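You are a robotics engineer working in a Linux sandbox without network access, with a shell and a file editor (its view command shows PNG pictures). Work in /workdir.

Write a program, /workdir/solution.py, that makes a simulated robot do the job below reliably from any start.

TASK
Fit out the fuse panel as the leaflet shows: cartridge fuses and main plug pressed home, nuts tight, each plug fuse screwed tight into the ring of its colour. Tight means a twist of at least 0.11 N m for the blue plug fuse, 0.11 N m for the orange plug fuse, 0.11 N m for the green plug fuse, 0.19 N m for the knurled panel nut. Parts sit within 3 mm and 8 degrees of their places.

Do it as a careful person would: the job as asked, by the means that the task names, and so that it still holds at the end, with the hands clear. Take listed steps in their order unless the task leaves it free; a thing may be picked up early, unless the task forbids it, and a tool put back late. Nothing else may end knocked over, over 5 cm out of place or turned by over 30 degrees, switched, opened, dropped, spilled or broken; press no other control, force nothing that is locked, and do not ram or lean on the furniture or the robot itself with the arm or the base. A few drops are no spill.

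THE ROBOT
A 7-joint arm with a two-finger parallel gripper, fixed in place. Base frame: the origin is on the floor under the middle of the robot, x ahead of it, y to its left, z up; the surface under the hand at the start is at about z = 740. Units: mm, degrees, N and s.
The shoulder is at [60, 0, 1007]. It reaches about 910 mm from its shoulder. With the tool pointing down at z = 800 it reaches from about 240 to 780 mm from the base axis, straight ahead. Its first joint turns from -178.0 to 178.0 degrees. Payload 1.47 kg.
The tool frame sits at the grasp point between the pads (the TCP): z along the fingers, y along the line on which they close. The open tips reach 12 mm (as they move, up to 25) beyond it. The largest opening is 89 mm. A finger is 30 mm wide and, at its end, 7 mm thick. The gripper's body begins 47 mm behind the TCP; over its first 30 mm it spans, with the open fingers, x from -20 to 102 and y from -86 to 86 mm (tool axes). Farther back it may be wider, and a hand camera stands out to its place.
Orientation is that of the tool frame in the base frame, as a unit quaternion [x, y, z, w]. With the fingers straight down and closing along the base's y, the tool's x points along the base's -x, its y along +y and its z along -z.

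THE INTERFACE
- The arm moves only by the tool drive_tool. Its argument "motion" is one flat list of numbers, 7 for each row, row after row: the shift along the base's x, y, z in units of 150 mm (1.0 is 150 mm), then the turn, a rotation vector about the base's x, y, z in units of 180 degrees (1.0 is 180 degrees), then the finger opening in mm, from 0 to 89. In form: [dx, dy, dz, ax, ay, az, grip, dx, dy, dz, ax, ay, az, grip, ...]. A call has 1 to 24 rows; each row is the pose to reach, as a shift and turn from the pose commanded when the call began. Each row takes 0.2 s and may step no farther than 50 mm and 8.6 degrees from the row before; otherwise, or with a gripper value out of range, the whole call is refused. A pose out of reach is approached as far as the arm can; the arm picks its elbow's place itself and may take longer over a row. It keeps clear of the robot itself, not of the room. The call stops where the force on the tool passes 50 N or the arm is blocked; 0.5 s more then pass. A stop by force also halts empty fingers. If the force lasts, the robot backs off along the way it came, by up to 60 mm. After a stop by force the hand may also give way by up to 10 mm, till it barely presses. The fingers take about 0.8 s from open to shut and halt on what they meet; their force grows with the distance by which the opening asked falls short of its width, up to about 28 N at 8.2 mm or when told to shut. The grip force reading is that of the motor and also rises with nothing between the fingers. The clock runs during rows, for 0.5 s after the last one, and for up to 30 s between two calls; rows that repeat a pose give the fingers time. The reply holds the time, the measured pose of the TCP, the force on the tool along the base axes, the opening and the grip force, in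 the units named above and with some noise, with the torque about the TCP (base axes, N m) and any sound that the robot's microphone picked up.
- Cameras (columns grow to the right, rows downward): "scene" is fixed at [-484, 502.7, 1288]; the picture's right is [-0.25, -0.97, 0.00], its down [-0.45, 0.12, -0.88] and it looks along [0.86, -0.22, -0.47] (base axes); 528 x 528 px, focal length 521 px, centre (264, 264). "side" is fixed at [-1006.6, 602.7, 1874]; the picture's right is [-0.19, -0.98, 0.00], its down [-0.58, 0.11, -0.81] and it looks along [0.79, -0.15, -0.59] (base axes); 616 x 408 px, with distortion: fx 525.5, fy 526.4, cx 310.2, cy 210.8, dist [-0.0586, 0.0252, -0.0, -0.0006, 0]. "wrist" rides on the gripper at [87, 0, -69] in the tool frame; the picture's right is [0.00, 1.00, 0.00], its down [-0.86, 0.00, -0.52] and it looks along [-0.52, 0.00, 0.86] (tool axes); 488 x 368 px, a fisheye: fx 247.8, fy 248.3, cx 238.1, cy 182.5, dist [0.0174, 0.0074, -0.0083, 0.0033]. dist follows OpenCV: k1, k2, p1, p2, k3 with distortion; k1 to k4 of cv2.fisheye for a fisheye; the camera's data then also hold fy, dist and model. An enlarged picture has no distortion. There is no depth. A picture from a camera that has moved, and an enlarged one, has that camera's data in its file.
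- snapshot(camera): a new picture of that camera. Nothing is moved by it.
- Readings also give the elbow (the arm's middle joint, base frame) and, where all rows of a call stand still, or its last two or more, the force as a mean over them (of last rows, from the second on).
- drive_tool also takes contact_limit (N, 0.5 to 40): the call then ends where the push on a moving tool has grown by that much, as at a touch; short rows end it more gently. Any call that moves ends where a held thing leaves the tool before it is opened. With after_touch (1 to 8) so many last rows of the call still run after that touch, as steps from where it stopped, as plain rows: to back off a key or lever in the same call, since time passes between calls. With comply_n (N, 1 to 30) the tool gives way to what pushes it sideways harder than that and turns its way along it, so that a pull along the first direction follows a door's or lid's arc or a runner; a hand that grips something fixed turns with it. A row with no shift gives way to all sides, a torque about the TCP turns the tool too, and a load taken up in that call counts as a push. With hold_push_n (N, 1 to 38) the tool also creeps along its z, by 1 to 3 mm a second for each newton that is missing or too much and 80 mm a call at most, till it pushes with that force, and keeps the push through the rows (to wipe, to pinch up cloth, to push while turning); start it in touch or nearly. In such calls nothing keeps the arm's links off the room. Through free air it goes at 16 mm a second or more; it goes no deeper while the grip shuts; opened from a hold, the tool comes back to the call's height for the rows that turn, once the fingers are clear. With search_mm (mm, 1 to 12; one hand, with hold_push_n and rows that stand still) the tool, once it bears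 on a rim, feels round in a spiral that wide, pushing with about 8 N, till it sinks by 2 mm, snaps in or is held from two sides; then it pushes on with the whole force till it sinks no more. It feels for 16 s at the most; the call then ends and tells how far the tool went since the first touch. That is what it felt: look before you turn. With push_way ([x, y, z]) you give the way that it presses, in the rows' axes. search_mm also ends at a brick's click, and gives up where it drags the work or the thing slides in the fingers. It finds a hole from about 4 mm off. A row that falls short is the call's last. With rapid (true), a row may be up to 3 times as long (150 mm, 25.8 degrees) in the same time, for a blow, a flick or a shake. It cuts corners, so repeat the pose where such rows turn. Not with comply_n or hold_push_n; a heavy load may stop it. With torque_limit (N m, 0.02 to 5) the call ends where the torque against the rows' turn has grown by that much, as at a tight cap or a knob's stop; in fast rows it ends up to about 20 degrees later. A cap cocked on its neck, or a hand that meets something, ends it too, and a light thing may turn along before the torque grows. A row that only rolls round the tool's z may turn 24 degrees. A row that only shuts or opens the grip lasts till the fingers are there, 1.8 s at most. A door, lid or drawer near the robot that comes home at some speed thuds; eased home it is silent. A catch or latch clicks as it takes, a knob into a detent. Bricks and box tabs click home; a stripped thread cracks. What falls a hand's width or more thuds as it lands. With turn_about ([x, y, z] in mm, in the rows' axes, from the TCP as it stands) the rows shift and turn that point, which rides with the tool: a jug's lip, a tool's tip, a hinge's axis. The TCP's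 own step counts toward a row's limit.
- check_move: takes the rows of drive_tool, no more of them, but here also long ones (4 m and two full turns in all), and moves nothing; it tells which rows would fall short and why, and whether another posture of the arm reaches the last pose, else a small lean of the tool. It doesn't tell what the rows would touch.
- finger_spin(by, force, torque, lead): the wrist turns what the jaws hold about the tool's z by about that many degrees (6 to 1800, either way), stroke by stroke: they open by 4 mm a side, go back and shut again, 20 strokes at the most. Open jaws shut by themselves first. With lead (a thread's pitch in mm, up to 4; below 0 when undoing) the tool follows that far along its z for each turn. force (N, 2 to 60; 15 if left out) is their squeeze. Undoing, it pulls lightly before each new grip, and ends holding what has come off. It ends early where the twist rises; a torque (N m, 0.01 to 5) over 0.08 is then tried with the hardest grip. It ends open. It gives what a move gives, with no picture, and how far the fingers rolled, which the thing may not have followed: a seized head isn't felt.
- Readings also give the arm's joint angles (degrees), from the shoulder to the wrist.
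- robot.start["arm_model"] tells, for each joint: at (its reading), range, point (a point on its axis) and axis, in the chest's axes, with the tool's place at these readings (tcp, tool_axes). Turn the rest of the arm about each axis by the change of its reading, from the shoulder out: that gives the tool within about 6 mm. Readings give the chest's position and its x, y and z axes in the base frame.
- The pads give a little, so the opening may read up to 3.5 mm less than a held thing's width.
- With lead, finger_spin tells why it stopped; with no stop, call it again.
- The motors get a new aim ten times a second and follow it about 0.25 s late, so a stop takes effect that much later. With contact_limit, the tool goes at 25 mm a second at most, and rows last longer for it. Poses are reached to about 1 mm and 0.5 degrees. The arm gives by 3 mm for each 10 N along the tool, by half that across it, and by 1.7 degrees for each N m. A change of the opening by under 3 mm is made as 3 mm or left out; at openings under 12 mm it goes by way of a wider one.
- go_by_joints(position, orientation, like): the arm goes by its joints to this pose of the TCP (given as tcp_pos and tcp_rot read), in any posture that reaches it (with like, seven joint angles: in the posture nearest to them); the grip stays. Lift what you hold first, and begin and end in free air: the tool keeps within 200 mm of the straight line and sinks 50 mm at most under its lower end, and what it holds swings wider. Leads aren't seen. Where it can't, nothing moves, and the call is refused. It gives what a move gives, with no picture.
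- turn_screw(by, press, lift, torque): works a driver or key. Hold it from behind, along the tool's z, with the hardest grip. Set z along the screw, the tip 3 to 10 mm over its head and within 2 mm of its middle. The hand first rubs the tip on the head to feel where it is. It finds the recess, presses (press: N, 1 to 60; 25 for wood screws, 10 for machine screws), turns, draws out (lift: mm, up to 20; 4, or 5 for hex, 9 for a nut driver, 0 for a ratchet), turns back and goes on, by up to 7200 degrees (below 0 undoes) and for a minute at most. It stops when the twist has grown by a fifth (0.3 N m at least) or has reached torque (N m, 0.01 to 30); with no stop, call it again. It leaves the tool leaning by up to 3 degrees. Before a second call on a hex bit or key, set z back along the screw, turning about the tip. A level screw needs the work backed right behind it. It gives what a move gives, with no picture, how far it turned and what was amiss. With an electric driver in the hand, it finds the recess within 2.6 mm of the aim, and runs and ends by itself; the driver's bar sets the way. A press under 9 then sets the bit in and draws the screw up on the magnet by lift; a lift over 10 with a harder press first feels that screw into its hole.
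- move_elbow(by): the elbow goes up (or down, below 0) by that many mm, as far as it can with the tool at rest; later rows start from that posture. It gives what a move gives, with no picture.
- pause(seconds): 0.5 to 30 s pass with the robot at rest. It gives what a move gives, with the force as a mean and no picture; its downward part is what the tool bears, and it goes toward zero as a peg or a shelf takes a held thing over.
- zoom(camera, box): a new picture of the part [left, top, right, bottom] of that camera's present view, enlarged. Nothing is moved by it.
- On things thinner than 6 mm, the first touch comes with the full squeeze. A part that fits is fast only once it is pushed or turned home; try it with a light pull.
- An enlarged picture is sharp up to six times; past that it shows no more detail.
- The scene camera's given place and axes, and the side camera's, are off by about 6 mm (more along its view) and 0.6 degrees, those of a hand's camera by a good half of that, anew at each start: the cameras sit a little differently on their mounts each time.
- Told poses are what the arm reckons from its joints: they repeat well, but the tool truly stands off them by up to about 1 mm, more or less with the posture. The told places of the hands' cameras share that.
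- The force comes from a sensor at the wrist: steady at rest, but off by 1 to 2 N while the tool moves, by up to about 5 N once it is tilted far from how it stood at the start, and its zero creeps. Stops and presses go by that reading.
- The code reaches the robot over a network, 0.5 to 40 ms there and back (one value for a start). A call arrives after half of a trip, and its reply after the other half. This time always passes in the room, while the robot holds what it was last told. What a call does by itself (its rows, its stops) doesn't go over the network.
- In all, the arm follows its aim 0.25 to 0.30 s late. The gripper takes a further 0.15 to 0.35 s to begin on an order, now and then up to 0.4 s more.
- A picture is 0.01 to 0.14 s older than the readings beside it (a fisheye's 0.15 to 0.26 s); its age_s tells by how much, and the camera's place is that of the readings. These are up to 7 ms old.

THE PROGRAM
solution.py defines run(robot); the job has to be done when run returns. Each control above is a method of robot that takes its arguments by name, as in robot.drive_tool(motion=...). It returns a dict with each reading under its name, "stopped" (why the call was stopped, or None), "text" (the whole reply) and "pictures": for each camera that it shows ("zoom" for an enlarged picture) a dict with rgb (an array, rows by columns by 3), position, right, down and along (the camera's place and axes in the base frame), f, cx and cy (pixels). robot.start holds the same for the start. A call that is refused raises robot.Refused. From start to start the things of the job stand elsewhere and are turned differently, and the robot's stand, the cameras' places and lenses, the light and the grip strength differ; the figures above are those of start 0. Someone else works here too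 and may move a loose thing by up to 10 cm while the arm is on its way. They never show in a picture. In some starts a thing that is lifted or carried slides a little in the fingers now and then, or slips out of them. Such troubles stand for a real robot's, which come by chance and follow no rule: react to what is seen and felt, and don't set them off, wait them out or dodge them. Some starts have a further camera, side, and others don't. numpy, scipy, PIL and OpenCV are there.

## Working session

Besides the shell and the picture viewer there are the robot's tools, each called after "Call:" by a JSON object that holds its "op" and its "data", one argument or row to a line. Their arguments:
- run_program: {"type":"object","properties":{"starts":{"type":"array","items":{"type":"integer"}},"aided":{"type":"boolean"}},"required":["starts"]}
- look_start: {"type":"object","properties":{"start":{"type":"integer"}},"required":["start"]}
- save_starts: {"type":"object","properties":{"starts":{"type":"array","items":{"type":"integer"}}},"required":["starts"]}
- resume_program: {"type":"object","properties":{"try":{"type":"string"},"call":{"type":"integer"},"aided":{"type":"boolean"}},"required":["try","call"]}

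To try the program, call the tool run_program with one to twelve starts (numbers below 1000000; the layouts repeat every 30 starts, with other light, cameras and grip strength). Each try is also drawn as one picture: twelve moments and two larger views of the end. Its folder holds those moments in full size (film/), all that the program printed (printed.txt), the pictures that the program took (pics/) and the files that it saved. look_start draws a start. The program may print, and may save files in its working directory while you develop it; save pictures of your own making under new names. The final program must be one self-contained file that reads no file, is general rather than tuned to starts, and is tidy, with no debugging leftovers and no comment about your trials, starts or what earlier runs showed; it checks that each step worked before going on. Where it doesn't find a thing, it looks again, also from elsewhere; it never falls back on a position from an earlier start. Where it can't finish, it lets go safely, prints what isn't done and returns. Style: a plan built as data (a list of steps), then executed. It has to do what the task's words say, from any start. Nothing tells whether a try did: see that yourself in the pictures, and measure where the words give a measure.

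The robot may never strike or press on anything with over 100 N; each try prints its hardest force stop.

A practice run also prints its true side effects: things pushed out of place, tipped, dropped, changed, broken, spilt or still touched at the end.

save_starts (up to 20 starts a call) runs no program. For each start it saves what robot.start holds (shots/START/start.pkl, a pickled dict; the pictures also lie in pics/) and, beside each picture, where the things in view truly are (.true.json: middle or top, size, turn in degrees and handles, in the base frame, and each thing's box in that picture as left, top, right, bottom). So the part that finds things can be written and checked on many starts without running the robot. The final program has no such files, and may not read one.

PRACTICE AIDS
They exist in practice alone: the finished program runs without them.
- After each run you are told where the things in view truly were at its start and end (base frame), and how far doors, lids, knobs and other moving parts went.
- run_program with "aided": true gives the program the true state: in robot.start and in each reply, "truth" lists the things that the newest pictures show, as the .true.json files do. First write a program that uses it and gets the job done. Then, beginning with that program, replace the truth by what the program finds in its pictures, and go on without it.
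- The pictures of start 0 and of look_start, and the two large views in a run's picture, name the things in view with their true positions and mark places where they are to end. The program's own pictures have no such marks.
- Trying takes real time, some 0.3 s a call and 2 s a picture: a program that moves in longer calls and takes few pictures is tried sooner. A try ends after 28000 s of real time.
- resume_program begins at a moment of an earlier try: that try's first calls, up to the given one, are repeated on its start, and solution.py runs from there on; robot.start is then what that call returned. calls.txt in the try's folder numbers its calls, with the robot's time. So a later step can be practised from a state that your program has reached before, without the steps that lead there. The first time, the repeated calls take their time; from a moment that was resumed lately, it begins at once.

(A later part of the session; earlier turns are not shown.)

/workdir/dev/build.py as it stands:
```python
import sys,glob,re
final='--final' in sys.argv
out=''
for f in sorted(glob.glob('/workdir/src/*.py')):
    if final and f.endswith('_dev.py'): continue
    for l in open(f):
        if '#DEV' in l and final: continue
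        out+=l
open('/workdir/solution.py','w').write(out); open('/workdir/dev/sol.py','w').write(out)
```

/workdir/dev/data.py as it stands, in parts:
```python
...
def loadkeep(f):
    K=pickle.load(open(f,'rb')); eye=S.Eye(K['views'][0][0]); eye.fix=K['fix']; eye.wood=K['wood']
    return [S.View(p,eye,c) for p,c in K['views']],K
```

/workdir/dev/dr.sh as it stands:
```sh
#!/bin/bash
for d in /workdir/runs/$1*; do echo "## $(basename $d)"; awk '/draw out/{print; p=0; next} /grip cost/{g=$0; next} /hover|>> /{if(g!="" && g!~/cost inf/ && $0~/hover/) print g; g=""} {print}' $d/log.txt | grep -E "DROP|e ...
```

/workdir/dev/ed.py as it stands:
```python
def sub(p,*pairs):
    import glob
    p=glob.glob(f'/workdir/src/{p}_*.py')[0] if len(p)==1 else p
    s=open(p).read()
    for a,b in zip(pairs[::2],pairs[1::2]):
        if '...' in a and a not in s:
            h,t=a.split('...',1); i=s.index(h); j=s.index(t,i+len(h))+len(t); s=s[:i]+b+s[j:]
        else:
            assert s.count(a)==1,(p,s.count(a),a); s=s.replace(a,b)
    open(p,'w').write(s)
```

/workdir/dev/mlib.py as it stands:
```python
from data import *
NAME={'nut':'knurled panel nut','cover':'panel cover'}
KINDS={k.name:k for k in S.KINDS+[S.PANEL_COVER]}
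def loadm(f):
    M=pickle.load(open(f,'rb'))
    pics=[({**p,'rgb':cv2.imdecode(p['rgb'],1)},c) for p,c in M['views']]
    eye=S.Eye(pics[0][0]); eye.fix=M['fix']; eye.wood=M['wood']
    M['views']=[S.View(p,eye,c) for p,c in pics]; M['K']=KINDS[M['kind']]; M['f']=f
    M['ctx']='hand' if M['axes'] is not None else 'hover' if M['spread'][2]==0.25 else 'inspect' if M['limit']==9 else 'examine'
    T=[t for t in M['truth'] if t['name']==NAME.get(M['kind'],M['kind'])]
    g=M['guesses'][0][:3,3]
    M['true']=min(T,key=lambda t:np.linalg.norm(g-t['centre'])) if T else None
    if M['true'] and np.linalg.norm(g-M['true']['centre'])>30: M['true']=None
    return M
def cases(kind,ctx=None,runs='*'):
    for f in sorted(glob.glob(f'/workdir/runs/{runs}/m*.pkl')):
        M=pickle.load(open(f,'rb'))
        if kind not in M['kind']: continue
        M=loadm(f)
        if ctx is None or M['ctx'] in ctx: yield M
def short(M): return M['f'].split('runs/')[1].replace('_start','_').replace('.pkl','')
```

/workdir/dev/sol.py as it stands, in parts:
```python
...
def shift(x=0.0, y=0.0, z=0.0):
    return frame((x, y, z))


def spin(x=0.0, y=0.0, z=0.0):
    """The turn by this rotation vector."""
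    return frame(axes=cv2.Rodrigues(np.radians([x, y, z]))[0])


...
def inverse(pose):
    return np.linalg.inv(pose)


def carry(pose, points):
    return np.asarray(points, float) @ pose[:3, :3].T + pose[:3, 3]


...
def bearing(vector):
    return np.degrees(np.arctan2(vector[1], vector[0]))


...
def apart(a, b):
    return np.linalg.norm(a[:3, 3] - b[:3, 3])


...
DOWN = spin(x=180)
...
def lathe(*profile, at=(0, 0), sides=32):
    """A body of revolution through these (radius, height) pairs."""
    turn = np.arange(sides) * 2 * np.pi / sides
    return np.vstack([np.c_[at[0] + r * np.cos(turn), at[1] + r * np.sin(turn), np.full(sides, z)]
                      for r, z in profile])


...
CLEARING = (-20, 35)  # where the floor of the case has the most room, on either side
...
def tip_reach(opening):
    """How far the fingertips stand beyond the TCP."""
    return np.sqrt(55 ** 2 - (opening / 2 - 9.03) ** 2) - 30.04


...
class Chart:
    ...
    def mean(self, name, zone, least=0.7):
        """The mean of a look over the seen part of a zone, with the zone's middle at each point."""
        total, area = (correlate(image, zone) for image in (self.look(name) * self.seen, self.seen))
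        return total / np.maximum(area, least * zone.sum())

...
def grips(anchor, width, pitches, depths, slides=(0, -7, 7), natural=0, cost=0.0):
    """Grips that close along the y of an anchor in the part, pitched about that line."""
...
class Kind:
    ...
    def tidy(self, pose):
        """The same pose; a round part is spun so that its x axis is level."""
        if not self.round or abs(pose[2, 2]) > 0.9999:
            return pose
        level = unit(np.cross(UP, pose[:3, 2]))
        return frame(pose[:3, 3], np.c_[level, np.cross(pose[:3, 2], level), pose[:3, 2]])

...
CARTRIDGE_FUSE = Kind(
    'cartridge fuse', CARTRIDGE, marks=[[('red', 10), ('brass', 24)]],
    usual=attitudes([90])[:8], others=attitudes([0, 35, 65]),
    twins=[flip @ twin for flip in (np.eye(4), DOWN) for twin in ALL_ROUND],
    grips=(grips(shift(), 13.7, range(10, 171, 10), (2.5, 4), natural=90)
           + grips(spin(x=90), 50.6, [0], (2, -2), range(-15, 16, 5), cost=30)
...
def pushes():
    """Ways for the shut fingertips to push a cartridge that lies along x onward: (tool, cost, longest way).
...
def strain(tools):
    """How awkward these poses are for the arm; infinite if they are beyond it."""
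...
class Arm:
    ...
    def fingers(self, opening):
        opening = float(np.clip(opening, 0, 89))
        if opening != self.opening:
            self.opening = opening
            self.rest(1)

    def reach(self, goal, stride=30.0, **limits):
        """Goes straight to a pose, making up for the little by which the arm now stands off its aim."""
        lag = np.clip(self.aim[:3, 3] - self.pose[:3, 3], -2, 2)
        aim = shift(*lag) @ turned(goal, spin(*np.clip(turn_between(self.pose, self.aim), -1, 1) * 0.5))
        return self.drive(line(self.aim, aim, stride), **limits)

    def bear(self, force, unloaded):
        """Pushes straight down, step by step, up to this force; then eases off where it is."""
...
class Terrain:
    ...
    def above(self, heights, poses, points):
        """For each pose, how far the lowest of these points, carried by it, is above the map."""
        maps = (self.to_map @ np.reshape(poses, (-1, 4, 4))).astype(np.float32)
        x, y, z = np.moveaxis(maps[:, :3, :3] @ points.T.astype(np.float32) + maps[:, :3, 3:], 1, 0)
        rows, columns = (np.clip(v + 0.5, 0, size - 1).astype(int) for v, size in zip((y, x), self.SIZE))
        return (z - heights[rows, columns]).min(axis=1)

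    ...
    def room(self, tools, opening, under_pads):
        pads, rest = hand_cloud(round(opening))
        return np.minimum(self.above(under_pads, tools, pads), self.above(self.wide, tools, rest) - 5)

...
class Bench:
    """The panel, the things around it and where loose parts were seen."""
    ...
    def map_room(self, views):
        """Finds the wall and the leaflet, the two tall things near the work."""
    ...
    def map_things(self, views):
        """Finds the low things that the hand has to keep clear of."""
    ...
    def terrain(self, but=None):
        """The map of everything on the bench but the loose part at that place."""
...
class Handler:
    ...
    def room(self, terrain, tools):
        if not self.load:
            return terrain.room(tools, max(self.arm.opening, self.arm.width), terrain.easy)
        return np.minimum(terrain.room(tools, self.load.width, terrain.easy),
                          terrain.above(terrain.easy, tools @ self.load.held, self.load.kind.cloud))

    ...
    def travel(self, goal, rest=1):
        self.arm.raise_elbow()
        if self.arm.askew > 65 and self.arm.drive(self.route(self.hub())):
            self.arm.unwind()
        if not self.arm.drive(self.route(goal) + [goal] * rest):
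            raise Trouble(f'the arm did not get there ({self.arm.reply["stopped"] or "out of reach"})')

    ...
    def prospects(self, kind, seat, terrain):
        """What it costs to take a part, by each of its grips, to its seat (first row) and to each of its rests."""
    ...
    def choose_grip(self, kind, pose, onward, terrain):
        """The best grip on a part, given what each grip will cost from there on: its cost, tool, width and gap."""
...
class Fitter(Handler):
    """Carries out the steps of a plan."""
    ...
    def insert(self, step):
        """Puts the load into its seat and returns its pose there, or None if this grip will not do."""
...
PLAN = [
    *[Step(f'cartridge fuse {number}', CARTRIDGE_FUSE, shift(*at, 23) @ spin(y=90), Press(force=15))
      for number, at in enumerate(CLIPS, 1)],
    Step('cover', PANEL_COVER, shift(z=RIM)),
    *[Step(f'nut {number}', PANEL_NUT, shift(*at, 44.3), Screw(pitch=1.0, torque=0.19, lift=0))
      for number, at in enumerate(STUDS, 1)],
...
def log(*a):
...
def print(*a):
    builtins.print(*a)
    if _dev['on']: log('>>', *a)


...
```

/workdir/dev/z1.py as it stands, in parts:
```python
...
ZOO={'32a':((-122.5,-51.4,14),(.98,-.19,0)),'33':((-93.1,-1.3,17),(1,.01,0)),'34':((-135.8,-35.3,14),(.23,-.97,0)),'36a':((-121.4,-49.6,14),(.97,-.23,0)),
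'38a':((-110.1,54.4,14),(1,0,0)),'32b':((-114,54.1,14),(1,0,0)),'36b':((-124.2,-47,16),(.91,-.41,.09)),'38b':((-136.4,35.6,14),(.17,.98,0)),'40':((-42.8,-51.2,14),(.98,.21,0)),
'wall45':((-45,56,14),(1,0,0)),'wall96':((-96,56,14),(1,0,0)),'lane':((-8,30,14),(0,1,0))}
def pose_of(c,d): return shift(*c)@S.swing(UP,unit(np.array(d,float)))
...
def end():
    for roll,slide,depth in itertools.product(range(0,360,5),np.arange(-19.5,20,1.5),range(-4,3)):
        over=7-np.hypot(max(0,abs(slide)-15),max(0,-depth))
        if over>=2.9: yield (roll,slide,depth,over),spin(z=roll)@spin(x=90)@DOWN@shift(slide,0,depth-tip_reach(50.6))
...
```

```bash
cd /workdir; cat dev/z1.py | head -30; cat > /tmp/e1.py <<'EOF'
import sys; sys.path.insert(0,'/workdir/dev')
from ed import sub
sub('b', "(63 * side, 68 * side)", "(63 * side, 71 * side)", "(149 * side, 154 * side)", "(149 * side, 157 * side)")
sub('d', "def pushes():...14 + lead\n", '''def pushes():
    """Ways to push on a cartridge that lies along x: (tool, opening, cost).

    A sloping fingertip hooks over the top of its rear end. The steeper and the farther, the surer.
    """
    for slope, roll, hook, yaw, (opening, y) in itertools.product(
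            (8, 16, 25, 35, 45), (-10, 0, 10), (3, 5, 8, 12), (0, 180), ((0, 0), (36, -21.5), (36, 21.5))):
        touch = shift(-25) @ spin(x=roll) @ shift(z=7) @ spin(y=-slope) @ shift(15 - hook, y)
        yield touch @ spin(z=yaw) @ DOWN @ shift(z=-tip_reach(opening)), opening, 2000 / slope + 150 / hook + abs(roll)
''')
sub('g', "    def strokes(self, pose, onward, terrain):...        self.bench.lost.append(place)\n", '''    def strokes(self, pose, onward, terrain):
        """The ways to move a cartridge along the case: (cost, opening, first tool, last tool, its new place)."""
        panel = self.bench.panel
        heading = bearing(pose[:3, 2] * np.sign(pose[:3, 2] @ panel[:3, 0]))
        for turn, opening in itertools.product((0, 180), PUSHES):
            tools, effort = PUSHES[opening]
            tools = shift(*pose[:3, 3]) @ spin(z=heading + turn) @ tools
            effort = effort + strain(tools) + strain(tools @ shift(z=-self.STANDOFF))
            for distance in range(0, 101, 3):
                step = shift(*distance * (panel @ spin(z=turn))[:3, 0])
                effort[terrain.room(step @ tools, opening, terrain.bare) < 0.8] = np.inf
                effort += 3 * (terrain.room(step @ tools, opening, terrain.tight) < 0.8) + strain(step @ tools) / 30
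                if np.isinf(effort.min()) or terrain.above(terrain.bare, step @ pose, CARTRIDGE_CORE)[0] < 1:
                    break
                if distance > 4:
                    x, y, _ = carry(inverse(panel) @ step, pose[:3, 3])
                    cost = min(self.choose_grip(CARTRIDGE_FUSE, step @ pose, onward, terrain)[0],
                               600 + 10 * np.hypot(x - CLEARING[0], abs(y) - CLEARING[1]))
                    yield cost + effort.min(), opening, tools[np.argmin(effort)], step

    def draw_out(self, pose, onward, terrain):
        """Moves a cartridge that is hemmed in by the case toward where it can be gripped."""
        arm, strokes = self.arm, list(self.strokes(pose, onward, terrain))
        if not strokes:
            return
        cost, opening, tool, step = min(strokes, key=lambda stroke: stroke[0])
        log('draw out', cost, opening, carry(inverse(self.bench.panel) @ step, pose[:3, 3]), self.bench.panel[:3, :3].T @ tool[:3, 2], self.bench.panel[:3, :3].T @ tool[:3, 0], carry(inverse(tool), pose[:3, 3]))  #DEV
        arm.fingers(opening)
        self.travel(tool @ shift(z=-self.STANDOFF), rest=0)
        arm.reach(tool @ shift(z=-8), 6, contact_limit=4)
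        unloaded = arm.force
        arm.reach(tool @ shift(z=3), 1.5, contact_limit=3)
        log('  touched', carry(inverse(tool), arm.pose[:3, 3]))  #DEV
        if apart(arm.pose, tool) < 3.5:
            arm.reach(shift(z=-2) @ step @ arm.bear(1, unloaded), 3, contact_limit=9)
            log('  drawn', carry(inverse(step @ tool), arm.pose[:3, 3]), arm.force - unloaded)  #DEV
        arm.reach(arm.pose @ shift(z=-25), 10)
        self.bench.lost.append(carry(step, pose[:3, 3]))
''')
sub('d', '''def pushes():
    """Ways to push on a cartridge that lies along x: (tool, opening, cost).
''', '''def pushes(opening, sides):
    """Tool poses that push on a cartridge lying along x, and their costs.
''', '''    for slope, roll, hook, yaw, (opening, y) in ...abs(roll)
''', '''    tools, costs = [], []
    for slope, roll, hook, yaw, side in itertools.product((8, 16, 25, 35, 45), (-10, 0, 10), (3, 5, 8, 12), (0, 180), sides):
        touch = shift(-25) @ spin(x=roll) @ shift(z=7) @ spin(y=-slope) @ shift(15 - hook, side)
        tools.append(touch @ spin(z=yaw) @ DOWN @ shift(z=-tip_reach(opening)))
        costs.append(2000 / slope + 150 / hook + abs(roll))
    return np.array(tools), np.array(costs)


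PUSHES = {0: pushes(0, [0]), 36: pushes(36, [-21.5, 21.5])}
CARTRIDGE_CORE = lathe((4, -22), (4, 0), (4, 22))
''')
EOF
python3 /tmp/e1.py; python3 dev/build.py
cat > dev/h11.py <<'EOF'
from mlib import *
from z1 import ZOO,pose_of
K=S.CARTRIDGE_FUSE
class A: stance=np.zeros(6)
for run in sys.argv[1:]:
    d=f'/workdir/runs/{run}'
    views,Kp=loadkeep(sorted(glob.glob(d+'/k*_survey.pkl'))[0]); [v.cover.pop() for v in views]
    h=S.Fitter.__new__(S.Fitter); h.arm=A(); h.bad_grips=[]; h.bench=b=S.Bench(Kp['panel']); b.map_room(views); b.map_things(views)
    T=b.terrain(); on=h.prospects(K,b.panel@S.PLAN[0].seat,T).min(0); R=b.panel[:3,:3].T
    cases={k:pose_of(c,dr) for k,(c,dr) in ZOO.items()}
    for x in range(-120,-10,12):
        for y in (50,-55): cases[f'side{x},{y}']=S.shift(x,y,14)@S.spin(y=90)
    for k,p in cases.items():
        pose=K.tidy(b.panel@p); t0=time.time(); s=k
        for n in range(4):
            c,tool,w,g=h.choose_grip(K,pose,on,T)
            if np.isfinite(c): s+=f' grip {c:.0f} w{w} g{g}'; break
            st=list(h.strokes(pose,on,T))
            if not st: s+=' none'; break
            c,op,first,step=min(st,key=lambda e:e[0]); pose=step@pose
            s+=f" ->{(S.inverse(b.panel)@pose)[:2,3].round()} c{c:.0f} z{np.degrees(R@first[:3,2])[:2].round()} o{op}"
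        print(s,'t%.0f'%(time.time()-t0))
EOF
cd dev; python3 h11.py 020_start40 2>&1 | grep -v "^ *[0-9.]* */" | cut -c1-200
```

```text
from data import *
import itertools
from sol import shift,spin,slab,carry,DOWN,UP,unit,tip_reach
ZOO={'32a':((-122.5,-51.4,14),(.98,-.19,0)),'33':((-93.1,-1.3,17),(1,.01,0)),'34':((-135.8,-35.3,14),(.23,-.97,0)),'36a':((-121.4,-49.6,14),(.97,-.23,0)),
'38a':((-110.1,54.4,14),(1,0,0)),'32b':((-114,54.1,14),(1,0,0)),'36b':((-124.2,-47,16),(.91,-.41,.09)),'38b':((-136.4,35.6,14),(.17,.98,0)),'40':((-42.8,-51.2,14),(.98,.21,0)),
'wall45':((-45,56,14),(1,0,0)),'wall96':((-96,56,14),(1,0,0)),'lane':((-8,30,14),(0,1,0))}
def pose_of(c,d): return shift(*c)@S.swing(UP,unit(np.array(d,float)))
class Fine(S.Terrain): STEP,CORNER,SIZE=0.5,np.array([-220.,-130.]),(520,880)
T=Fine(np.eye(4),S.PANEL_SOLIDS)
H=cv2.dilate(T.heights(S.PANEL_SOLIDS),np.ones((3,3),np.uint8))
def cloud(op): return np.vstack([S.scatter(s,3) for s in S.finger_solids(op)[:4]])
def rooms(tools,op,vertical):
    c=cloud(op); c=c[c[:,2]>tip_reach(op)-36]; r=np.concatenate([T.above(H,tools[i:i+500],c) for i in range(0,len(tools),500)])
    if not vertical:
        ok=np.where(r>.3)[0]
        for back in (4,8,14,22):
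            if len(ok): r[ok]=np.minimum(r[ok],T.above(H,tools[ok]@shift(z=-back),c))
    return r
def side():
    for roll,pitch,along,slide,depth in itertools.product(range(0,360,10),range(30,91,10),range(-22,23,4),(0,8,13),(0.5,)):
        yield (roll,pitch,along,slide,depth),spin(z=roll)@shift(z=along)@spin(y=pitch)@DOWN@shift(slide,0,depth-tip_reach(13.7))
        yield (roll,-pitch,-along,slide,depth),DOWN@spin(z=roll)@shift(z=along)@spin(y=pitch)@DOWN@shift(slide,0,depth-tip_reach(13.7))
def end():
    for roll,slide,depth in itertools.product(range(0,360,5),np.arange(-19.5,20,1.5),range(-4,3)):
        over=7-np.hypot(max(0,abs(slide)-15),max(0,-depth))
        if over>=2.9: yield (roll,slide,depth,over),spin(z=roll)@spin(x=90)@DOWN@shift(slide,0,depth-tip_reach(50.6))
G={'side':(13.7,*zip(*side())),'end':(50.6,*zip(*end()))}
def feas(P,gap=4,vertical=False,kinds=G):
    out=[]
    for n in kinds:
32a none t0
33 grip 260 w13.7 g16 t0
34 none t0
36a none t0
38a ->[-62.  54.] c359 z[24.  0.] o36 grip 218 w50.6 g16 t8
32b ->[-60.  54.] c401 z[16.  0.] o36 grip 211 w50.6 g16 t7
36b none t0
38b none t0
40 ->[-19. -51.] c884 z[41.  2.] o36 ->[-13. -51.] c892 z[34. -1.] o36 ->[-19. -51.] c964 z[-17.   6.] o36 ->[-13. -51.] c892 z[34. -1.] o36 t74
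wall45 ->[-60.  56.] c311 z[-33.   0.] o36 grip 211 w50.6 g16 t8
wall96 ->[-60.  56.] c321 z[33.  8.] o36 grip 211 w50.6 g16 t8
lane grip 186 w13.7 g5 t0
side-120,50 none t0
side-120,-55 none t0
side-108,50 ->[-60.  50.] c333 z[24.  0.] o36 grip 203 w50.6 g16 t9
side-108,-55 ->[-60. -55.] c178 z[41. -0.] o36 grip 61 w50.6 g16 t10
side-96,50 ->[-60.  50.] c314 z[33.  8.] o36 grip 203 w50.6 g16 t8
side-96,-55 ->[-60. -55.] c160 z[33. -0.] o36 grip 61 w50.6 g16 t11
side-84,50 ->[-60.  50.] c312 z[33.  8.] o36 grip 203 w50.6 g16 t9
side-84,-55 ->[-60. -55.] c154 z[41. -0.] o36 grip 61 w50.6 g16 t10
side-72,50 ->[-60.  50.] c305 z[41.  7.] o36 grip 203 w50.6 g16 t12
side-72,-55 grip 89 w50.6 g16 t0
side-60,50 grip 203 w50.6 g16 t0
side-60,-55 grip 61 w50.6 g16 t0
side-48,50 ->[-60.  50.] c300 z[-33.   0.] o36 grip 203 w50.6 g16 t12
side-48,-55 ->[-60. -55.] c152 z[-41.   0.] o36 grip 61 w50.6 g16 t11
side-36,50 ->[-60.  50.] c304 z[-33.   0.] o36 grip 203 w50.6 g16 t16
side-36,-55 ->[-60. -55.] c154 z[-41.   0.] o36 grip 61 w50.6 g16 t11
side-24,50 ->[-60.  50.] c316 z[-33.   0.] o36 grip 203 w50.6 g16 t14
side-24,-55 ->[-60. -55.] c167 z[-33.   0.] o36 grip 61 w50.6 g16 t11
side-12,50 none t0
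side-12,-55 none t0
```

```bash
cd /workdir; cat > /tmp/e1.py <<'EOF'
import sys; sys.path.insert(0,'/workdir/dev')
from ed import sub
sub('b', "CLEARING = (-20, 35)  # where the floor of the case has the most room, on either side\n", "CLEARING = -61  # where a cartridge that lies along a side wall has room for a finger at either end\n")
sub('d', "def pushes(opening, sides):...(4, 22))\n", '''def pushes():
    """Ways to push a cartridge along x with one fingertip, from the middle of its rear end: (tool, cost).

    The tip slopes and hooks over that end, the steeper and farther the surer; at a pinch it rubs flat on the top.
    """
    hooks = [(0, -3), *itertools.product((16, 25, 35, 45), (3, 5, 8, 12))]
    for (slope, hook), roll, yaw, side in itertools.product(hooks, (-10, 0, 10), (0, 180), (-1, 1)):
        touch = spin(x=roll) @ shift(z=7) @ spin(y=-slope) @ shift(15 - hook, side * (STRADDLE / 2 + 3.5))
        tool = touch @ spin(z=yaw) @ DOWN @ shift(z=-tip_reach(STRADDLE))
        yield tool, abs(roll) + (2000 / slope + 150 / hook if slope else 400)
''', "PAD_CORNERS = (-11.5, 11.5)\n", "PAD_CORNERS = (-11.5, 11.5)\nSTRADDLE = 36  # an opening with which one finger is inside the case and the other outside\n")
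sub('g', "    def strokes(self, pose, onward, terrain):...        self.bench.lost.append(carry(step, pose[:3, 3]))\n", '''    def draw_out(self, pose, terrain):
        """Pushes a cartridge that lies along a side wall of the case to where it can be gripped."""
        arm, panel = self.arm, self.bench.panel
        ends = carry(inverse(panel) @ pose, ((0, 0, -25), (0, 0, 25)))
        way = CLEARING - ends[:, 0].mean()
        start = panel @ shift(*ends[np.argmin(ends[:, 0] * way)]) @ spin(z=180 * (way < 0))
        tools, cost = map(np.array, zip(*pushes()))
        for share in np.linspace(0, 1, 20):
            passing = start @ shift(share * abs(way)) @ tools
            cost += (strain(passing) + strain(passing @ shift(z=-self.STANDOFF))) / 30
            cost += 3 * (terrain.room(passing, STRADDLE, terrain.tight) < 0.8)
            cost[terrain.room(passing, STRADDLE, terrain.bare) < 0.8] = np.inf
        if np.isinf(cost.min()) or not 40 < abs(ends[:, 1].mean()) < 60 or np.ptp(ends[:, 0]) < 40:
            return
        tool, step = start @ tools[np.argmin(cost)], shift(*way * panel[:3, 0])
        log('draw out', cost.min(), way, panel[:3, :3].T @ tool[:3, 2], panel[:3, :3].T @ tool[:3, 0], carry(inverse(tool), start[:3, 3]))  #DEV
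        arm.fingers(STRADDLE)
        self.travel(tool @ shift(z=-self.STANDOFF), rest=0)
        arm.reach(tool @ shift(z=-8), 6, contact_limit=4)
        unloaded = arm.force
        arm.reach(tool @ shift(z=3), 1.5, contact_limit=3)
        log('  touched', carry(inverse(tool), arm.pose[:3, 3]))  #DEV
        if apart(arm.pose, tool) < 3.5:
            arm.reach(shift(z=-2) @ step @ arm.bear(1, unloaded), 3, contact_limit=9)
            log('  drawn', carry(inverse(step @ tool), arm.pose[:3, 3]), arm.force - unloaded)  #DEV
        arm.reach(arm.pose @ shift(z=-25), 10)
        self.bench.lost.append(carry(step, pose[:3, 3]))
''', "self.draw_out(pose, prospects.min(axis=0), terrain)", "self.draw_out(pose, terrain)")
EOF
python3 /tmp/e1.py; python3 dev/build.py
cat > dev/h11.py <<'EOF'
from mlib import *
from z1 import ZOO,pose_of
K=S.CARTRIDGE_FUSE
class Stop(Exception): pass
class A:
    stance=np.zeros(6)
    def fingers(s,o): raise Stop
for run in sys.argv[1:]:
    d=f'/workdir/runs/{run}'
    views,Kp=loadkeep(sorted(glob.glob(d+'/k*_survey.pkl'))[0]); [v.cover.pop() for v in views]
    h=S.Fitter.__new__(S.Fitter); h.arm=A(); h.bad_grips=[]; h.bench=b=S.Bench(Kp['panel']); b.map_room(views); b.map_things(views)
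    T=b.terrain(); on=h.prospects(K,b.panel@S.PLAN[0].seat,T).min(0); R=b.panel[:3,:3].T
    cases={k:pose_of(c,dr) for k,(c,dr) in ZOO.items()}
    for x in range(-120,-10,18):
        for y in (50,-55): cases[f'side{x},{y}']=S.shift(x,y,14)@S.spin(y=90)
    msg=[]; S.log=lambda *a: msg.append(a)
    for k,p in cases.items():
        pose=K.tidy(b.panel@p); s=k
        c,tool,w,g=h.choose_grip(K,pose,on,T)
        if np.isfinite(c): s+=f' grip {c:.0f} w{w} g{g}'
        else:
            try: h.draw_out(pose,T); s+=' none'
            except Stop: m=msg[-1]; s+=f' push c{m[1]:.0f} way{m[2]:.0f} z{np.degrees(m[3])[:2].round()} at{m[5].round()}'
        print(s)
EOF
cd dev; python3 h11.py 020_start40 2>&1 | grep -v "^ *[0-9.]* */" | cut -c1-200; cd ..
echo '{"*": {"only": ["cartridge fuse 1"], "attempts": 5, "pick": [[["cartridge fuse 1",-110,53,52,0]], [["cartridge fuse 1",-121,-52,52,-8]], [["cartridge fuse 1",-40,-50,52,12]], [["cartridge fuse 1",-121,52,52,0]]]}}' > dev/drops.json; python3 dev/build.py
```

```text
32a push c400 way62 z[ 0. -0.] at[-18. -21.  31.]
33 grip 260 w13.7 g16
34 none
36a push c400 way60 z[ 0. -0.] at[-18. -22.  31.]
38a push c124 way49 z[24.  0.] at[ 13. -22.  31.]
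32b push c183 way53 z[16. -0.] at[-14.  22.  31.]
36b none
38b none
40 push c78 way-18 z[-41.   0.] at[-8. 22. 29.]
wall45 push c88 way-16 z[-33.   0.] at[ -7. -22.  30.]
wall96 push c97 way35 z[33.  8.] at[-7. 22. 30.]
lane grip 186 w13.7 g5
side-120,50 push c400 way59 z[ 0. -0.] at[-18.  22.  31.]
side-120,-55 push c400 way59 z[ 0. -0.] at[-18. -22.  31.]
side-102,50 push c96 way41 z[33.  0.] at[  7. -22.  30.]
side-102,-55 push c86 way41 z[33. -0.] at[ -7. -22.  30.]
side-84,50 push c94 way23 z[33.  0.] at[  7. -22.  30.]
side-84,-55 push c78 way23 z[41. -0.] at[ -8. -22.  29.]
side-66,50 grip 218 w50.6 g16
side-66,-55 grip 73 w50.6 g16
side-48,50 push c86 way-13 z[-41.   0.] at[ -8. -21.  29.]
side-48,-55 push c78 way-13 z[-41.   0.] at[-8. 22. 29.]
side-30,50 push c93 way-31 z[-33.   0.] at[-11. -21.  30.]
side-30,-55 grip 199 w50.6 g5
side-12,50 push c400 way-49 z[0. 0.] at[-18. -22.  31.]
side-12,-55 push c145 way-49 z[-24.   0.] at[-15.  22.  31.]
```

Call:
{"op": "run_program", "data": {
  "starts": [32,33,34,35],
  "aided": true
}}

```text
start 32: the program ran to its end; ended at 351 s after 209 calls; force stops 0; side effects: none; picture: runs/024_start32/film.png
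truly, at the start (base frame, mm): panel cover middle [378.0, 267.0, 751.0], turned -38.0 degrees; cartridge fuse middle [248.0, 489.0, 761.0], turned -45.0 degrees; cartridge fuse middle [282.0, 523.0, 761.0], turned -45.0 degrees; knurled panel nut middle [189.0, 362.0, 747.0], turned 38.0 degrees; knurled panel nut middle [169.0, 566.0, 747.0], turned -173.0 degrees; blue plug fuse middle [701.0, 87.0, 758.0], turned -140.0 degrees; orange plug fuse middle [751.0, 128.0, 758.0], turned -14.0 degrees; green plug fuse middle [567.0, 78.0, 758.0], turned -114.0 degrees; blue plug fuse middle [712.0, 227.0, 758.0], turned -20.0 degrees; main plug middle [485.0, 610.0, 762.0], turned -119.0 degrees; fuse panel middle [499.0, 385.0, 763.0], turned -45.0 degrees; fuse parts board middle [269.0, 509.0, 752.0], turned -45.0 degrees
truly, at the end (base frame, mm): panel cover middle [378.0, 267.0, 751.0], turned -38.0 degrees; cartridge fuse middle [295.0, 709.0, 747.0], turned -4.0 degrees; cartridge fuse middle [448.0, 473.0, 763.0], turned -45.0 degrees; knurled panel nut middle [189.0, 362.0, 747.0], turned 38.0 degrees; knurled panel nut middle [169.0, 566.0, 747.0], turned -173.0 degrees; blue plug fuse middle [701.0, 87.0, 758.0], turned -140.0 degrees; orange plug fuse middle [751.0, 128.0, 758.0], turned -14.0 degrees; green plug fuse middle [567.0, 78.0, 758.0], turned -114.0 degrees; blue plug fuse middle [712.0, 227.0, 758.0], turned -20.0 degrees; main plug middle [485.0, 610.0, 762.0], turned -119.0 degrees; fuse panel middle [499.0, 385.0, 763.0], turned -45.0 degrees; fuse parts board middle [269.0, 509.0, 752.0], turned -45.0 degrees; drilled fuse block middle [622.0, 156.0, 751.0], turned -45.0 degrees; fuse panel leaflet middle [741.0, 478.0, 873.0], turned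 -57.0 degrees
truly, parts that move: green mailer right inner wall turns from 90 (shut) to 0 (open) degrees: -0 at the start, -0 to -0 on the way, -0 at the end; green mailer right wall top turns from 90 (shut) to 0 (open) degrees: -0 at the start, -0 to -0 on the way, -0 at the end; green mailer right outer wall turns from 90 (shut) to 0 (open) degrees: -0 at the start, -0 to -0 on the way, -0 at the end; green mailer right front ear turns from 90 (shut) to 0 (open) degrees: -0 at the start, -0 to -0 on the way, -0 at the end; green mailer right back ear turns from 90 (shut) to 0 (open) degrees: 0 at the start, 0 to 0 on the way, 0 at the end; green mailer right lid wing turns from 90 (shut) to 0 (open) degrees: 0 at the start, 0 to 0 on the way, 0 at the end
cartridge fuse 1: test drop
cartridge fuse 1: the cartridge fuse cannot be gripped where it lies
cartridge fuse 1: the arm did not get there (stopped in row 7: the held thing left the tool; the commanded pose is now the measured one)
done: cartridge fuse 1

start 33: the program ran to its end; ended at 302 s after 176 calls; force stops 0; side effects: none; picture: runs/024_start33/film.png
truly, at the start (base frame, mm): panel cover middle [379.0, 184.0, 751.0], turned -45.0 degrees; cartridge fuse middle [242.0, 435.0, 761.0], turned -45.0 degrees; cartridge fuse middle [276.0, 469.0, 761.0], turned -45.0 degrees; knurled panel nut middle [339.0, 618.0, 747.0], turned 3.0 degrees; knurled panel nut middle [193.0, 285.0, 747.0], turned -112.0 degrees; blue plug fuse middle [663.0, -14.0, 758.0], turned 12.0 degrees; orange plug fuse middle [748.0, 137.0, 758.0], turned 97.0 degrees; green plug fuse middle [594.0, -37.0, 758.0], turned 38.0 degrees; blue plug fuse middle [700.0, 181.0, 758.0], turned -36.0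 degrees; main plug middle [240.0, 543.0, 762.0], turned 164.0 degrees; fuse parts board middle [263.0, 456.0, 752.0], turned -45.0 degrees; fuse panel middle [499.0, 315.0, 763.0], turned -45.0 degrees; fuse panel leaflet middle [670.0, 483.0, 873.0], turned -46.0 degrees
truly, at the end (base frame, mm): panel cover middle [351.0, 173.0, 751.0], turned -44.0 degrees; cartridge fuse middle [242.0, 435.0, 761.0], turned -45.0 degrees; cartridge fuse middle [448.0, 402.0, 763.0], turned -45.0 degrees; knurled panel nut middle [339.0, 618.0, 747.0], turned 3.0 degrees; knurled panel nut middle [193.0, 285.0, 747.0], turned -112.0 degrees; blue plug fuse middle [663.0, -14.0, 758.0], turned 12.0 degrees; orange plug fuse middle [748.0, 137.0, 758.0], turned 97.0 degrees; green plug fuse middle [594.0, -37.0, 758.0], turned 38.0 degrees; blue plug fuse middle [700.0, 181.0, 758.0], turned -36.0 degrees; main plug middle [240.0, 543.0, 762.0], turned 164.0 degrees; fuse panel middle [499.0, 315.0, 763.0], turned -45.0 degrees; fuse parts board middle [263.0, 456.0, 752.0], turned -45.0 degrees; drilled fuse block middle [622.0, 85.0, 751.0], turned -45.0 degrees; fuse panel leaflet middle [670.0, 483.0, 873.0], turned -46.0 degrees
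truly, parts that move: green mailer right inner wall turns from 90 (shut) to 0 (open) degrees: -0 at the start, -0 to -0 on the way, -0 at the end; green mailer right wall top turns from 90 (shut) to 0 (open) degrees: -0 at the start, -0 to -0 on the way, -0 at the end; green mailer right outer wall turns from 90 (shut) to 0 (open) degrees: -0 at the start, -0 to -0 on the way, -0 at the end; green mailer right front ear turns from 90 (shut) to 0 (open) degrees: -0 at the start, -0 to -0 on the way, -0 at the end; green mailer right back ear turns from 90 (shut) to 0 (open) degrees: 0 at the start, 0 to 0 on the way, 0 at the end
cartridge fuse 1: test drop
cartridge fuse 1: the cartridge fuse cannot be gripped where it lies
cartridge fuse 1: the cartridge fuse cannot be gripped where it lies
done: cartridge fuse 1

start 34: the program ran to its end; ended at 324 s after 194 calls; force stops 0; side effects: none; picture: runs/024_start34/film.png
truly, at the start (base frame, mm): panel cover middle [368.0, 256.0, 751.0], turned -45.0 degrees; cartridge fuse middle [242.0, 467.0, 761.0], turned -41.0 degrees; cartridge fuse middle [273.0, 503.0, 761.0], turned -41.0 degrees; knurled panel nut middle [70.0, 532.0, 747.0], turned -42.0 degrees; knurled panel nut middle [198.0, 621.0, 747.0], turned -99.0 degrees; blue plug fuse middle [499.0, 90.0, 758.0], turned -87.0 degrees; orange plug fuse middle [727.0, 106.0, 758.0], turned 19.0 degrees; green plug fuse middle [562.0, 43.0, 758.0], turned -175.0 degrees; blue plug fuse middle [752.0, 213.0, 758.0], turned 71.0 degrees; main plug middle [332.0, 671.0, 762.0], turned -139.0 degrees; drilled fuse block middle [622.0, 156.0, 751.0], turned -45.0 degrees
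truly, at the end (base frame, mm): panel cover middle [368.0, 256.0, 751.0], turned -45.0 degrees; cartridge fuse middle [242.0, 467.0, 761.0], turned -41.0 degrees; cartridge fuse middle [419.0, 394.0, 754.0], turned -32.0 degrees; knurled panel nut middle [70.0, 532.0, 747.0], turned -42.0 degrees; knurled panel nut middle [198.0, 621.0, 747.0], turned -99.0 degrees; blue plug fuse middle [499.0, 90.0, 758.0], turned -87.0 degrees; orange plug fuse middle [727.0, 106.0, 758.0], turned 19.0 degrees; green plug fuse middle [562.0, 43.0, 758.0], turned -175.0 degrees; blue plug fuse middle [752.0, 213.0, 758.0], turned 71.0 degrees; main plug middle [332.0, 671.0, 762.0], turned -139.0 degrees; fuse panel middle [499.0, 385.0, 763.0], turned -45.0 degrees; fuse parts board middle [261.0, 489.0, 752.0], turned -41.0 degrees; drilled fuse block middle [622.0, 156.0, 751.0], turned -45.0 degrees; fuse panel leaflet middle [641.0, 563.0, 873.0], turned -59.0 degrees
truly, parts that move: green mailer right inner wall turns from 90 (shut) to 0 (open) degrees: -0 at the start, -0 to -0 on the way, -0 at the end; green mailer right wall top turns from 90 (shut) to 0 (open) degrees: -0 at the start, -0 to -0 on the way, -0 at the end; green mailer right outer wall turns from 90 (shut) to 0 (open) degrees: -0 at the start, -0 to -0 on the way, -0 at the end; green mailer right front ear turns from 90 (shut) to 0 (open) degrees: -0 at the start, -0 to -0 on the way, -0 at the end; green mailer right back ear turns from 90 (shut) to 0 (open) degrees: 0 at the start, 0 to 0 on the way, 0 at the end
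cartridge fuse 1: test drop
cartridge fuse 1: the cartridge fuse cannot be gripped where it lies
cartridge fuse 1: the cartridge fuse cannot be gripped where it lies
cartridge fuse 1: the cartridge fuse cannot be gripped where it lies
cartridge fuse 1: the cartridge fuse cannot be gripped where it lies
not done: cartridge fuse 1

start 35: the program ran to its end; ended at 352 s after 202 calls; force stops 0; side effects: none; picture: runs/024_start35/film.png
truly, at the start (base frame, mm): panel cover middle [342.0, 372.0, 751.0], turned -40.0 degrees; cartridge fuse middle [234.0, 614.0, 761.0], turned -42.0 degrees; cartridge fuse middle [266.0, 650.0, 761.0], turned -42.0 degrees; knurled panel nut middle [141.0, 679.0, 747.0], turned -81.0 degrees; knurled panel nut middle [60.0, 688.0, 747.0], turned -129.0 degrees; blue plug fuse middle [666.0, 365.0, 758.0], turned -21.0 degrees; orange plug fuse middle [562.0, 83.0, 758.0], turned -42.0 degrees; green plug fuse middle [725.0, 326.0, 758.0], turned 178.0 degrees; blue plug fuse middle [526.0, 151.0, 758.0], turned -50.0 degrees; main plug middle [207.0, 526.0, 770.0], turned -56.0 degrees; fuse parts board middle [253.0, 636.0, 752.0], turned -42.0 degrees; green mailer right inner wall middle [3.0, 786.0, 741.0], turned to -0.0 degrees (shut 90.0, open 0.0); green mailer right front ear middle [-115.0, 787.0, 741.0], turned to -0.0 degrees (shut 90.0, open 0.0)
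truly, at the end (base frame, mm): panel cover middle [342.0, 372.0, 751.0], turned -40.0 degrees; cartridge fuse middle [235.0, 615.0, 761.0], turned -42.0 degrees; cartridge fuse middle [412.0, 579.0, 763.0], turned 135.0 degrees; knurled panel nut middle [141.0, 679.0, 747.0], turned -81.0 degrees; knurled panel nut middle [60.0, 688.0, 747.0], turned -129.0 degrees; blue plug fuse middle [666.0, 365.0, 758.0], turned -21.0 degrees; orange plug fuse middle [562.0, 83.0, 758.0], turned -42.0 degrees; green plug fuse middle [725.0, 326.0, 758.0], turned 178.0 degrees; blue plug fuse middle [526.0, 151.0, 758.0], turned -50.0 degrees; main plug middle [208.0, 527.0, 770.0], turned -56.0 degrees; fuse panel middle [463.0, 491.0, 763.0], turned -45.0 degrees; fuse parts board middle [254.0, 636.0, 752.0], turned -42.0 degrees; drilled fuse block middle [587.0, 262.0, 751.0], turned -45.0 degrees; fuse panel leaflet middle [686.0, 596.0, 873.0], turned -39.0 degrees
truly, parts that move: green mailer right inner wall turns from 90 (shut) to 0 (open) degrees: -0 at the start, -0 to -0 on the way, -0 at the end; green mailer right front ear turns from 90 (shut) to 0 (open) degrees: -0 at the start, -0 to -0 on the way, -0 at the end; green mailer right wall top turns from 90 (shut) to 0 (open) degrees: -0 at the start, -0 to -0 on the way, -0 at the end; green mailer right outer wall turns from 90 (shut) to 0 (open) degrees: -0 at the start, -0 to -0 on the way, -0 at the end; green mailer right back ear turns from 90 (shut) to 0 (open) degrees: 0 at the start, 0 to 0 on the way, 0 at the end
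cartridge fuse 1: test drop
cartridge fuse 1: the cartridge fuse cannot be gripped where it lies
cartridge fuse 1: the cartridge fuse cannot be gripped where it lies
cartridge fuse 1: the cartridge fuse has moved
done: cartridge fuse 1
```

```bash
cd /workdir; bash dev/dr.sh 024 150
```

```text
## 024_start32
88 TEST DROP at [-110.1 53. 51.9] tilt 90.0 err [176.6 -21.7 31.2] t8
132 examine  0.7 at [-110.5 50. 14. ] tilt 90.1 err [0.2 0.7 0.3] t20
132 draw out 149.2 49.4 [ 0.4 0. -0.9] [-0.9 0. -0.4] [ 12.9 -21.5 30.5]
143 touched [-0.0 0.2 0.3]
149 drawn [ 0.4 0.3 -0.5 ] [-1.2 1. 3.6]
150 >>  1: the  cannot be gripped where it lies
192 examine  0.6 at [-62.4 49.6 13.7] tilt 90.2 err [-0.3 0.8 -0. ] t11
192 grip cost 383.1 onward 150.0 width 50.6 gap 5 pitch 90.0
211 in hand  0.9 [-0.1 0.2 -0.1 -1.0 0. -0.4] held [10.3 0.1 19.9] at [-370.4 -8.6 35.4] tilt 89.1 err [-0.1 0.6 0.6] t11
215 set down at [-370.5 -8.5 7.1] tilt 90.0 err [ -0.1 0.7 -27.7] t11
242 examine  0.9 at [-370.1 -8.6 6.7] tilt 89.3 err [ 0.1 0.5 -0. ] t11
242 grip cost -3.5 onward -4.7 width 13.7 gap 16 pitch 90.0
257 ! ['stopped in row 7: the held thing left the tool; the commanded pose is now the measured one']
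257 >>  1: the arm did not get there (stopped in row 7: the held thing left the tool; the commanded pose is now the measured one)
299 examine  0.8 at [-249.8 -56.3 20.4] tilt 90.2 err [ 0.2 -0.5 -0.4] t8
299 grip cost -3.0 onward -4.7 width 13.7 gap 16 pitch 90.0
316 in hand  1.0 [ 0.2 0.4 0.1 -0. -0.3 0.1] held [-0.4 0.4 23.2] at [-96.7 27.1 55.6] tilt 89.7 err [ 0.4 -0. -0.1] t10
345 >> done:  1
## 024_start33
87 TEST DROP at [-120.5 -51.9 52.1] tilt 90.1 err [ 100.1 -105.5 31.2] t8
132 examine  0.8 at [-120.5 -51.5 13.8] tilt 90.0 err [-0.7 0.2 -0.1] t16
132 draw out 400.0 59.5 [ 0. -0. -1.] [1. 0. 0.] [-18. -21.5 31.2]
143 touched [0.1 0.2 0.1]
149 drawn [0.1 0.0 2.5] [-0.2 0.3 0.3]
150 >>  1: the  cannot be gripped where it lies
190 examine  0.9 at [-98.3 -55.2 13.9] tilt 90.0 err [-0.3 -0.3 -0. ] t34
190 draw out 85.9 37.2 [ 0.5 -0. -0.8] [ 0.8 -0. 0.5] [ -7.0 -21.5 29.9]
202 touched [ 0.2 -0.6 0.4]
206 drawn [-1.0 -1.5 -1.0] [-2.1 2.5 5.5]
207 >>  1: the  cannot be gripped where it lies
248 examine  0.9 at [-62.1 -54.7 13.3] tilt 89.8 err [-0.5 -0.6 -0.6] t34
248 grip cost 73.1 onward 0.1 width 50.6 gap 16 pitch 90.0
264 in hand  0.9 [ 0.0 0.4 0.6 0.2 -0. 0.0] held [-15.7 0.3 25.4] at [-96.7 26. 55.2] tilt 90.1 err [-0.8 -1.1 -0.8] t34
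296 >> done:  1
## 024_start34
88 TEST DROP at [-39.8 -49.9 51.5] tilt 90.1 err [ 162.2 -124.2 30.5] t8
136 examine  0.9 at [-40.2 -50.2 14.5] tilt 90.1 err [-0. -0. 0.5] t11
136 draw out 77.8 -20.7 [-0.7 0. -0.7] [-0.7 0. 0.7] [-7.9 21.5 29.1]
147 touched [0.1 1.0 0.6]
151 drawn [-1.2 1.9 0.1] [ 1.3 -1. 3.4]
152 >>  1: the  cannot be gripped where it lies
193 examine  0.9 at [-60.6 -50.5 14. ] tilt 90.2 err [ 0.3 0.4 -0. ] t11
193 draw out 77.9 -0.3 [-0.7 0. -0.7] [-0.7 0. 0.7] [-7.9 21.5 29.1]
204 touched [0.4 0.5 0.2]
206 drawn [-2.7 0.3 0.6] [ 0.5 -0.6 2.4]
208 >>  1: the  cannot be gripped where it lies
250 examine  0.9 at [-62.3 -50.2 14. ] tilt 89.8 err [ 0.1 0.7 -0. ] t11
250 draw out 77.7 1.3 [ 0.7 -0. -0.7] [ 0.7 -0. 0.7] [ -7.9 -21.5 29.1]
262 touched [-0.3 -0.5 0.4]
264 drawn [-1.7 0.0 -0.0] [-0.8 0.4 3.2]
265 >>  1: the  cannot be gripped where it lies
303 examine  0.9 at [-60.7 -49.9 14. ] tilt 90.0 err [0.3 0.4 0. ] t11
303 draw out 77.9 -0.3 [-0.7 0. -0.7] [-0.7 0. 0.7] [-7.9 21.5 29.1]
316 touched [ 0.3 -0.4 0.1]
318 drawn [-1.9 0.5 0.4] [ 0.5 -0.4 2.2]
319 >>  1: the  cannot be gripped where it lies
324 >> not done:  1
## 024_start35
85 TEST DROP at [-121.1 52.1 52.5] tilt 89.7 err [149.2 -35.2 31.5] t8
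127 examine  0.8 at [-121.3 52.2 13.9] tilt 89.9 err [ 0.5 1.1 -0.1] t41
127 draw out 416.0 60.2 [ 0. 0.1 -0.9] [ 1. -0. 0.] [-18. 21.5 31.2]
138 touched [ 0.0 -0.9 -0.1]
145 drawn [-0.7 0.5 1.1] [-2.2 -0.2 2.8]
146 >>  1: the  cannot be gripped where it lies
188 examine  0.6 at [-102.9 56. 14. ] tilt 90.2 err [-0.1 1. -0. ] t34
188 draw out 197.4 41.8 [ 0.2 0.1 -0.9] [-0.9 0.0 -0.2] [ 4.9 -21.5 30.9]
199 touched [-0.2 0.1 -0.0]
203 drawn [ 0.6 0.0 -1.5 ] [-2.6 1.3 4.6]
204 >>  1: the  cannot be gripped where it lies
244 examine  0.6 at [-63.8 55.2 13.3] tilt 90.3 err [ 0.5 0.2 -0.7] t34
244 grip cost 93.9 onward 3.8 width 50.6 gap 16 pitch 90.0
249 >>  1: the  has moved
286 examine  0.6 at [-64.2 55.9 13.8] tilt 89.7 err [ 0.6 0.4 -0.2] t34
286 grip cost 119.0 onward 8.1 width 50.6 gap 16 pitch 90.0
313 in hand  0.9 [ 0.4 0.3 0.5 -0.1 -0. 0.6] held [-13.8 0.2 25.3] at [-96.3 26.2 55.9] tilt 90.1 err [-0.1 0.1 -1.1] t34
346 >> done:  1
```

```bash
cd /workdir; cat > /tmp/e1.py <<'EOF'
import sys; sys.path.insert(0,'/workdir/dev')
from ed import sub
sub('d', "           + grips(spin(x=90), 50.6, [0], (2, -2), range(-15, 16, 5), cost=30)\n", """           + grips(spin(x=90), 50.6, [0], (2, -2), range(-15, 16, 5), cost=30)
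           + [grip for skew in (-12, -6, 6, 12) for grip in
              grips(spin(x=90) @ spin(z=skew), 52, [0], (2,), range(-9, 10, 3), cost=60)]
""")
EOF
python3 /tmp/e1.py; python3 dev/build.py
cat > dev/h12.py <<'EOF'
from mlib import *
K=S.CARTRIDGE_FUSE
class A: stance=np.zeros(6)
for run in sys.argv[1:]:
    d=f'/workdir/runs/{run}'
    views,Kp=loadkeep(sorted(glob.glob(d+'/k*_survey.pkl'))[0]); [v.cover.pop() for v in views]
    h=S.Fitter.__new__(S.Fitter); h.arm=A(); h.bad_grips=[]; h.bench=b=S.Bench(Kp['panel']); b.map_room(views); b.map_things(views)
    T=b.terrain(); on=h.prospects(K,b.panel@S.PLAN[0].seat,T).min(0)
    S.log=lambda *a: 0
    for y,yaw in ((-56,0),(-52,0),(-48,0),(-53,6),(-53,-6),(-50,6),(-50,-6),(-50.5,13),(-50.5,-13),(-45,10),(-45,-10),(-42,0),(56,0),(50,0),(50.5,13),(50.5,-13)):
        s=f'y{y} yaw{yaw}: '
        for x in range(-70,-51,3):
            pose=K.tidy(b.panel@S.shift(x,y,14)@S.spin(z=yaw)@S.spin(y=90))
            c,tool,w,g=h.choose_grip(K,pose,on,T); s+=f' {x}:'+(f'{c:.0f}/{w:.0f}/{g}' if np.isfinite(c) else '-')
        print(s)
EOF
cd dev; python3 h12.py 020_start40 2>&1 | cut -c1-200
```

```text
y-56 yaw0:  -70:204/51/5 -67:84/51/16 -64:84/51/16 -61:61/51/16 -58:192/51/5 -55:- -52:-
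y-52 yaw0:  -70:199/51/5 -67:79/51/16 -64:79/51/16 -61:79/51/16 -58:192/51/5 -55:- -52:-
y-48 yaw0:  -70:207/51/5 -67:87/51/16 -64:87/51/16 -61:86/51/16 -58:199/51/5 -55:- -52:-
y-53 yaw6:  -70:- -67:406/52/5 -64:254/51/5 -61:245/52/16 -58:254/51/5 -55:- -52:-
y-53 yaw-6:  -70:84/51/16 -67:84/51/16 -64:84/51/16 -61:112/52/16 -58:232/52/5 -55:- -52:-
y-50 yaw6:  -70:- -67:305/52/6 -64:249/51/5 -61:241/52/16 -58:204/51/5 -55:- -52:-
y-50 yaw-6:  -70:89/51/16 -67:80/51/16 -64:80/51/16 -61:112/52/16 -58:127/52/8 -55:- -52:-
y-50.5 yaw13:  -70:- -67:406/52/5 -64:257/52/8 -61:257/52/8 -58:361/52/5 -55:410/52/5 -52:-
y-50.5 yaw-13:  -70:196/51/5 -67:92/51/8 -64:123/52/8 -61:107/52/16 -58:227/52/5 -55:- -52:-
y-45 yaw10:  -70:419/52/5 -67:356/52/5 -64:252/52/8 -61:236/52/16 -58:241/52/16 -55:374/51/5 -52:-
y-45 yaw-10:  -70:254/51/5 -67:92/51/16 -64:92/51/16 -61:112/52/16 -58:224/52/5 -55:- -52:-
y-42 yaw0:  -70:- -67:211/51/16 -64:211/51/16 -61:201/51/16 -58:222/51/5 -55:- -52:-
y56 yaw0:  -70:- -67:233/51/16 -64:233/51/16 -61:211/51/16 -58:344/51/5 -55:- -52:-
y50 yaw0:  -70:- -67:218/51/16 -64:218/51/16 -61:203/51/16 -58:261/52/8 -55:- -52:-
y50.5 yaw13:  -70:344/51/5 -67:112/51/8 -64:257/52/8 -61:241/52/16 -58:361/52/5 -55:- -52:-
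y50.5 yaw-13:  -70:- -67:406/52/5 -64:257/52/8 -61:257/52/8 -58:361/52/5 -55:410/52/5 -52:-
```

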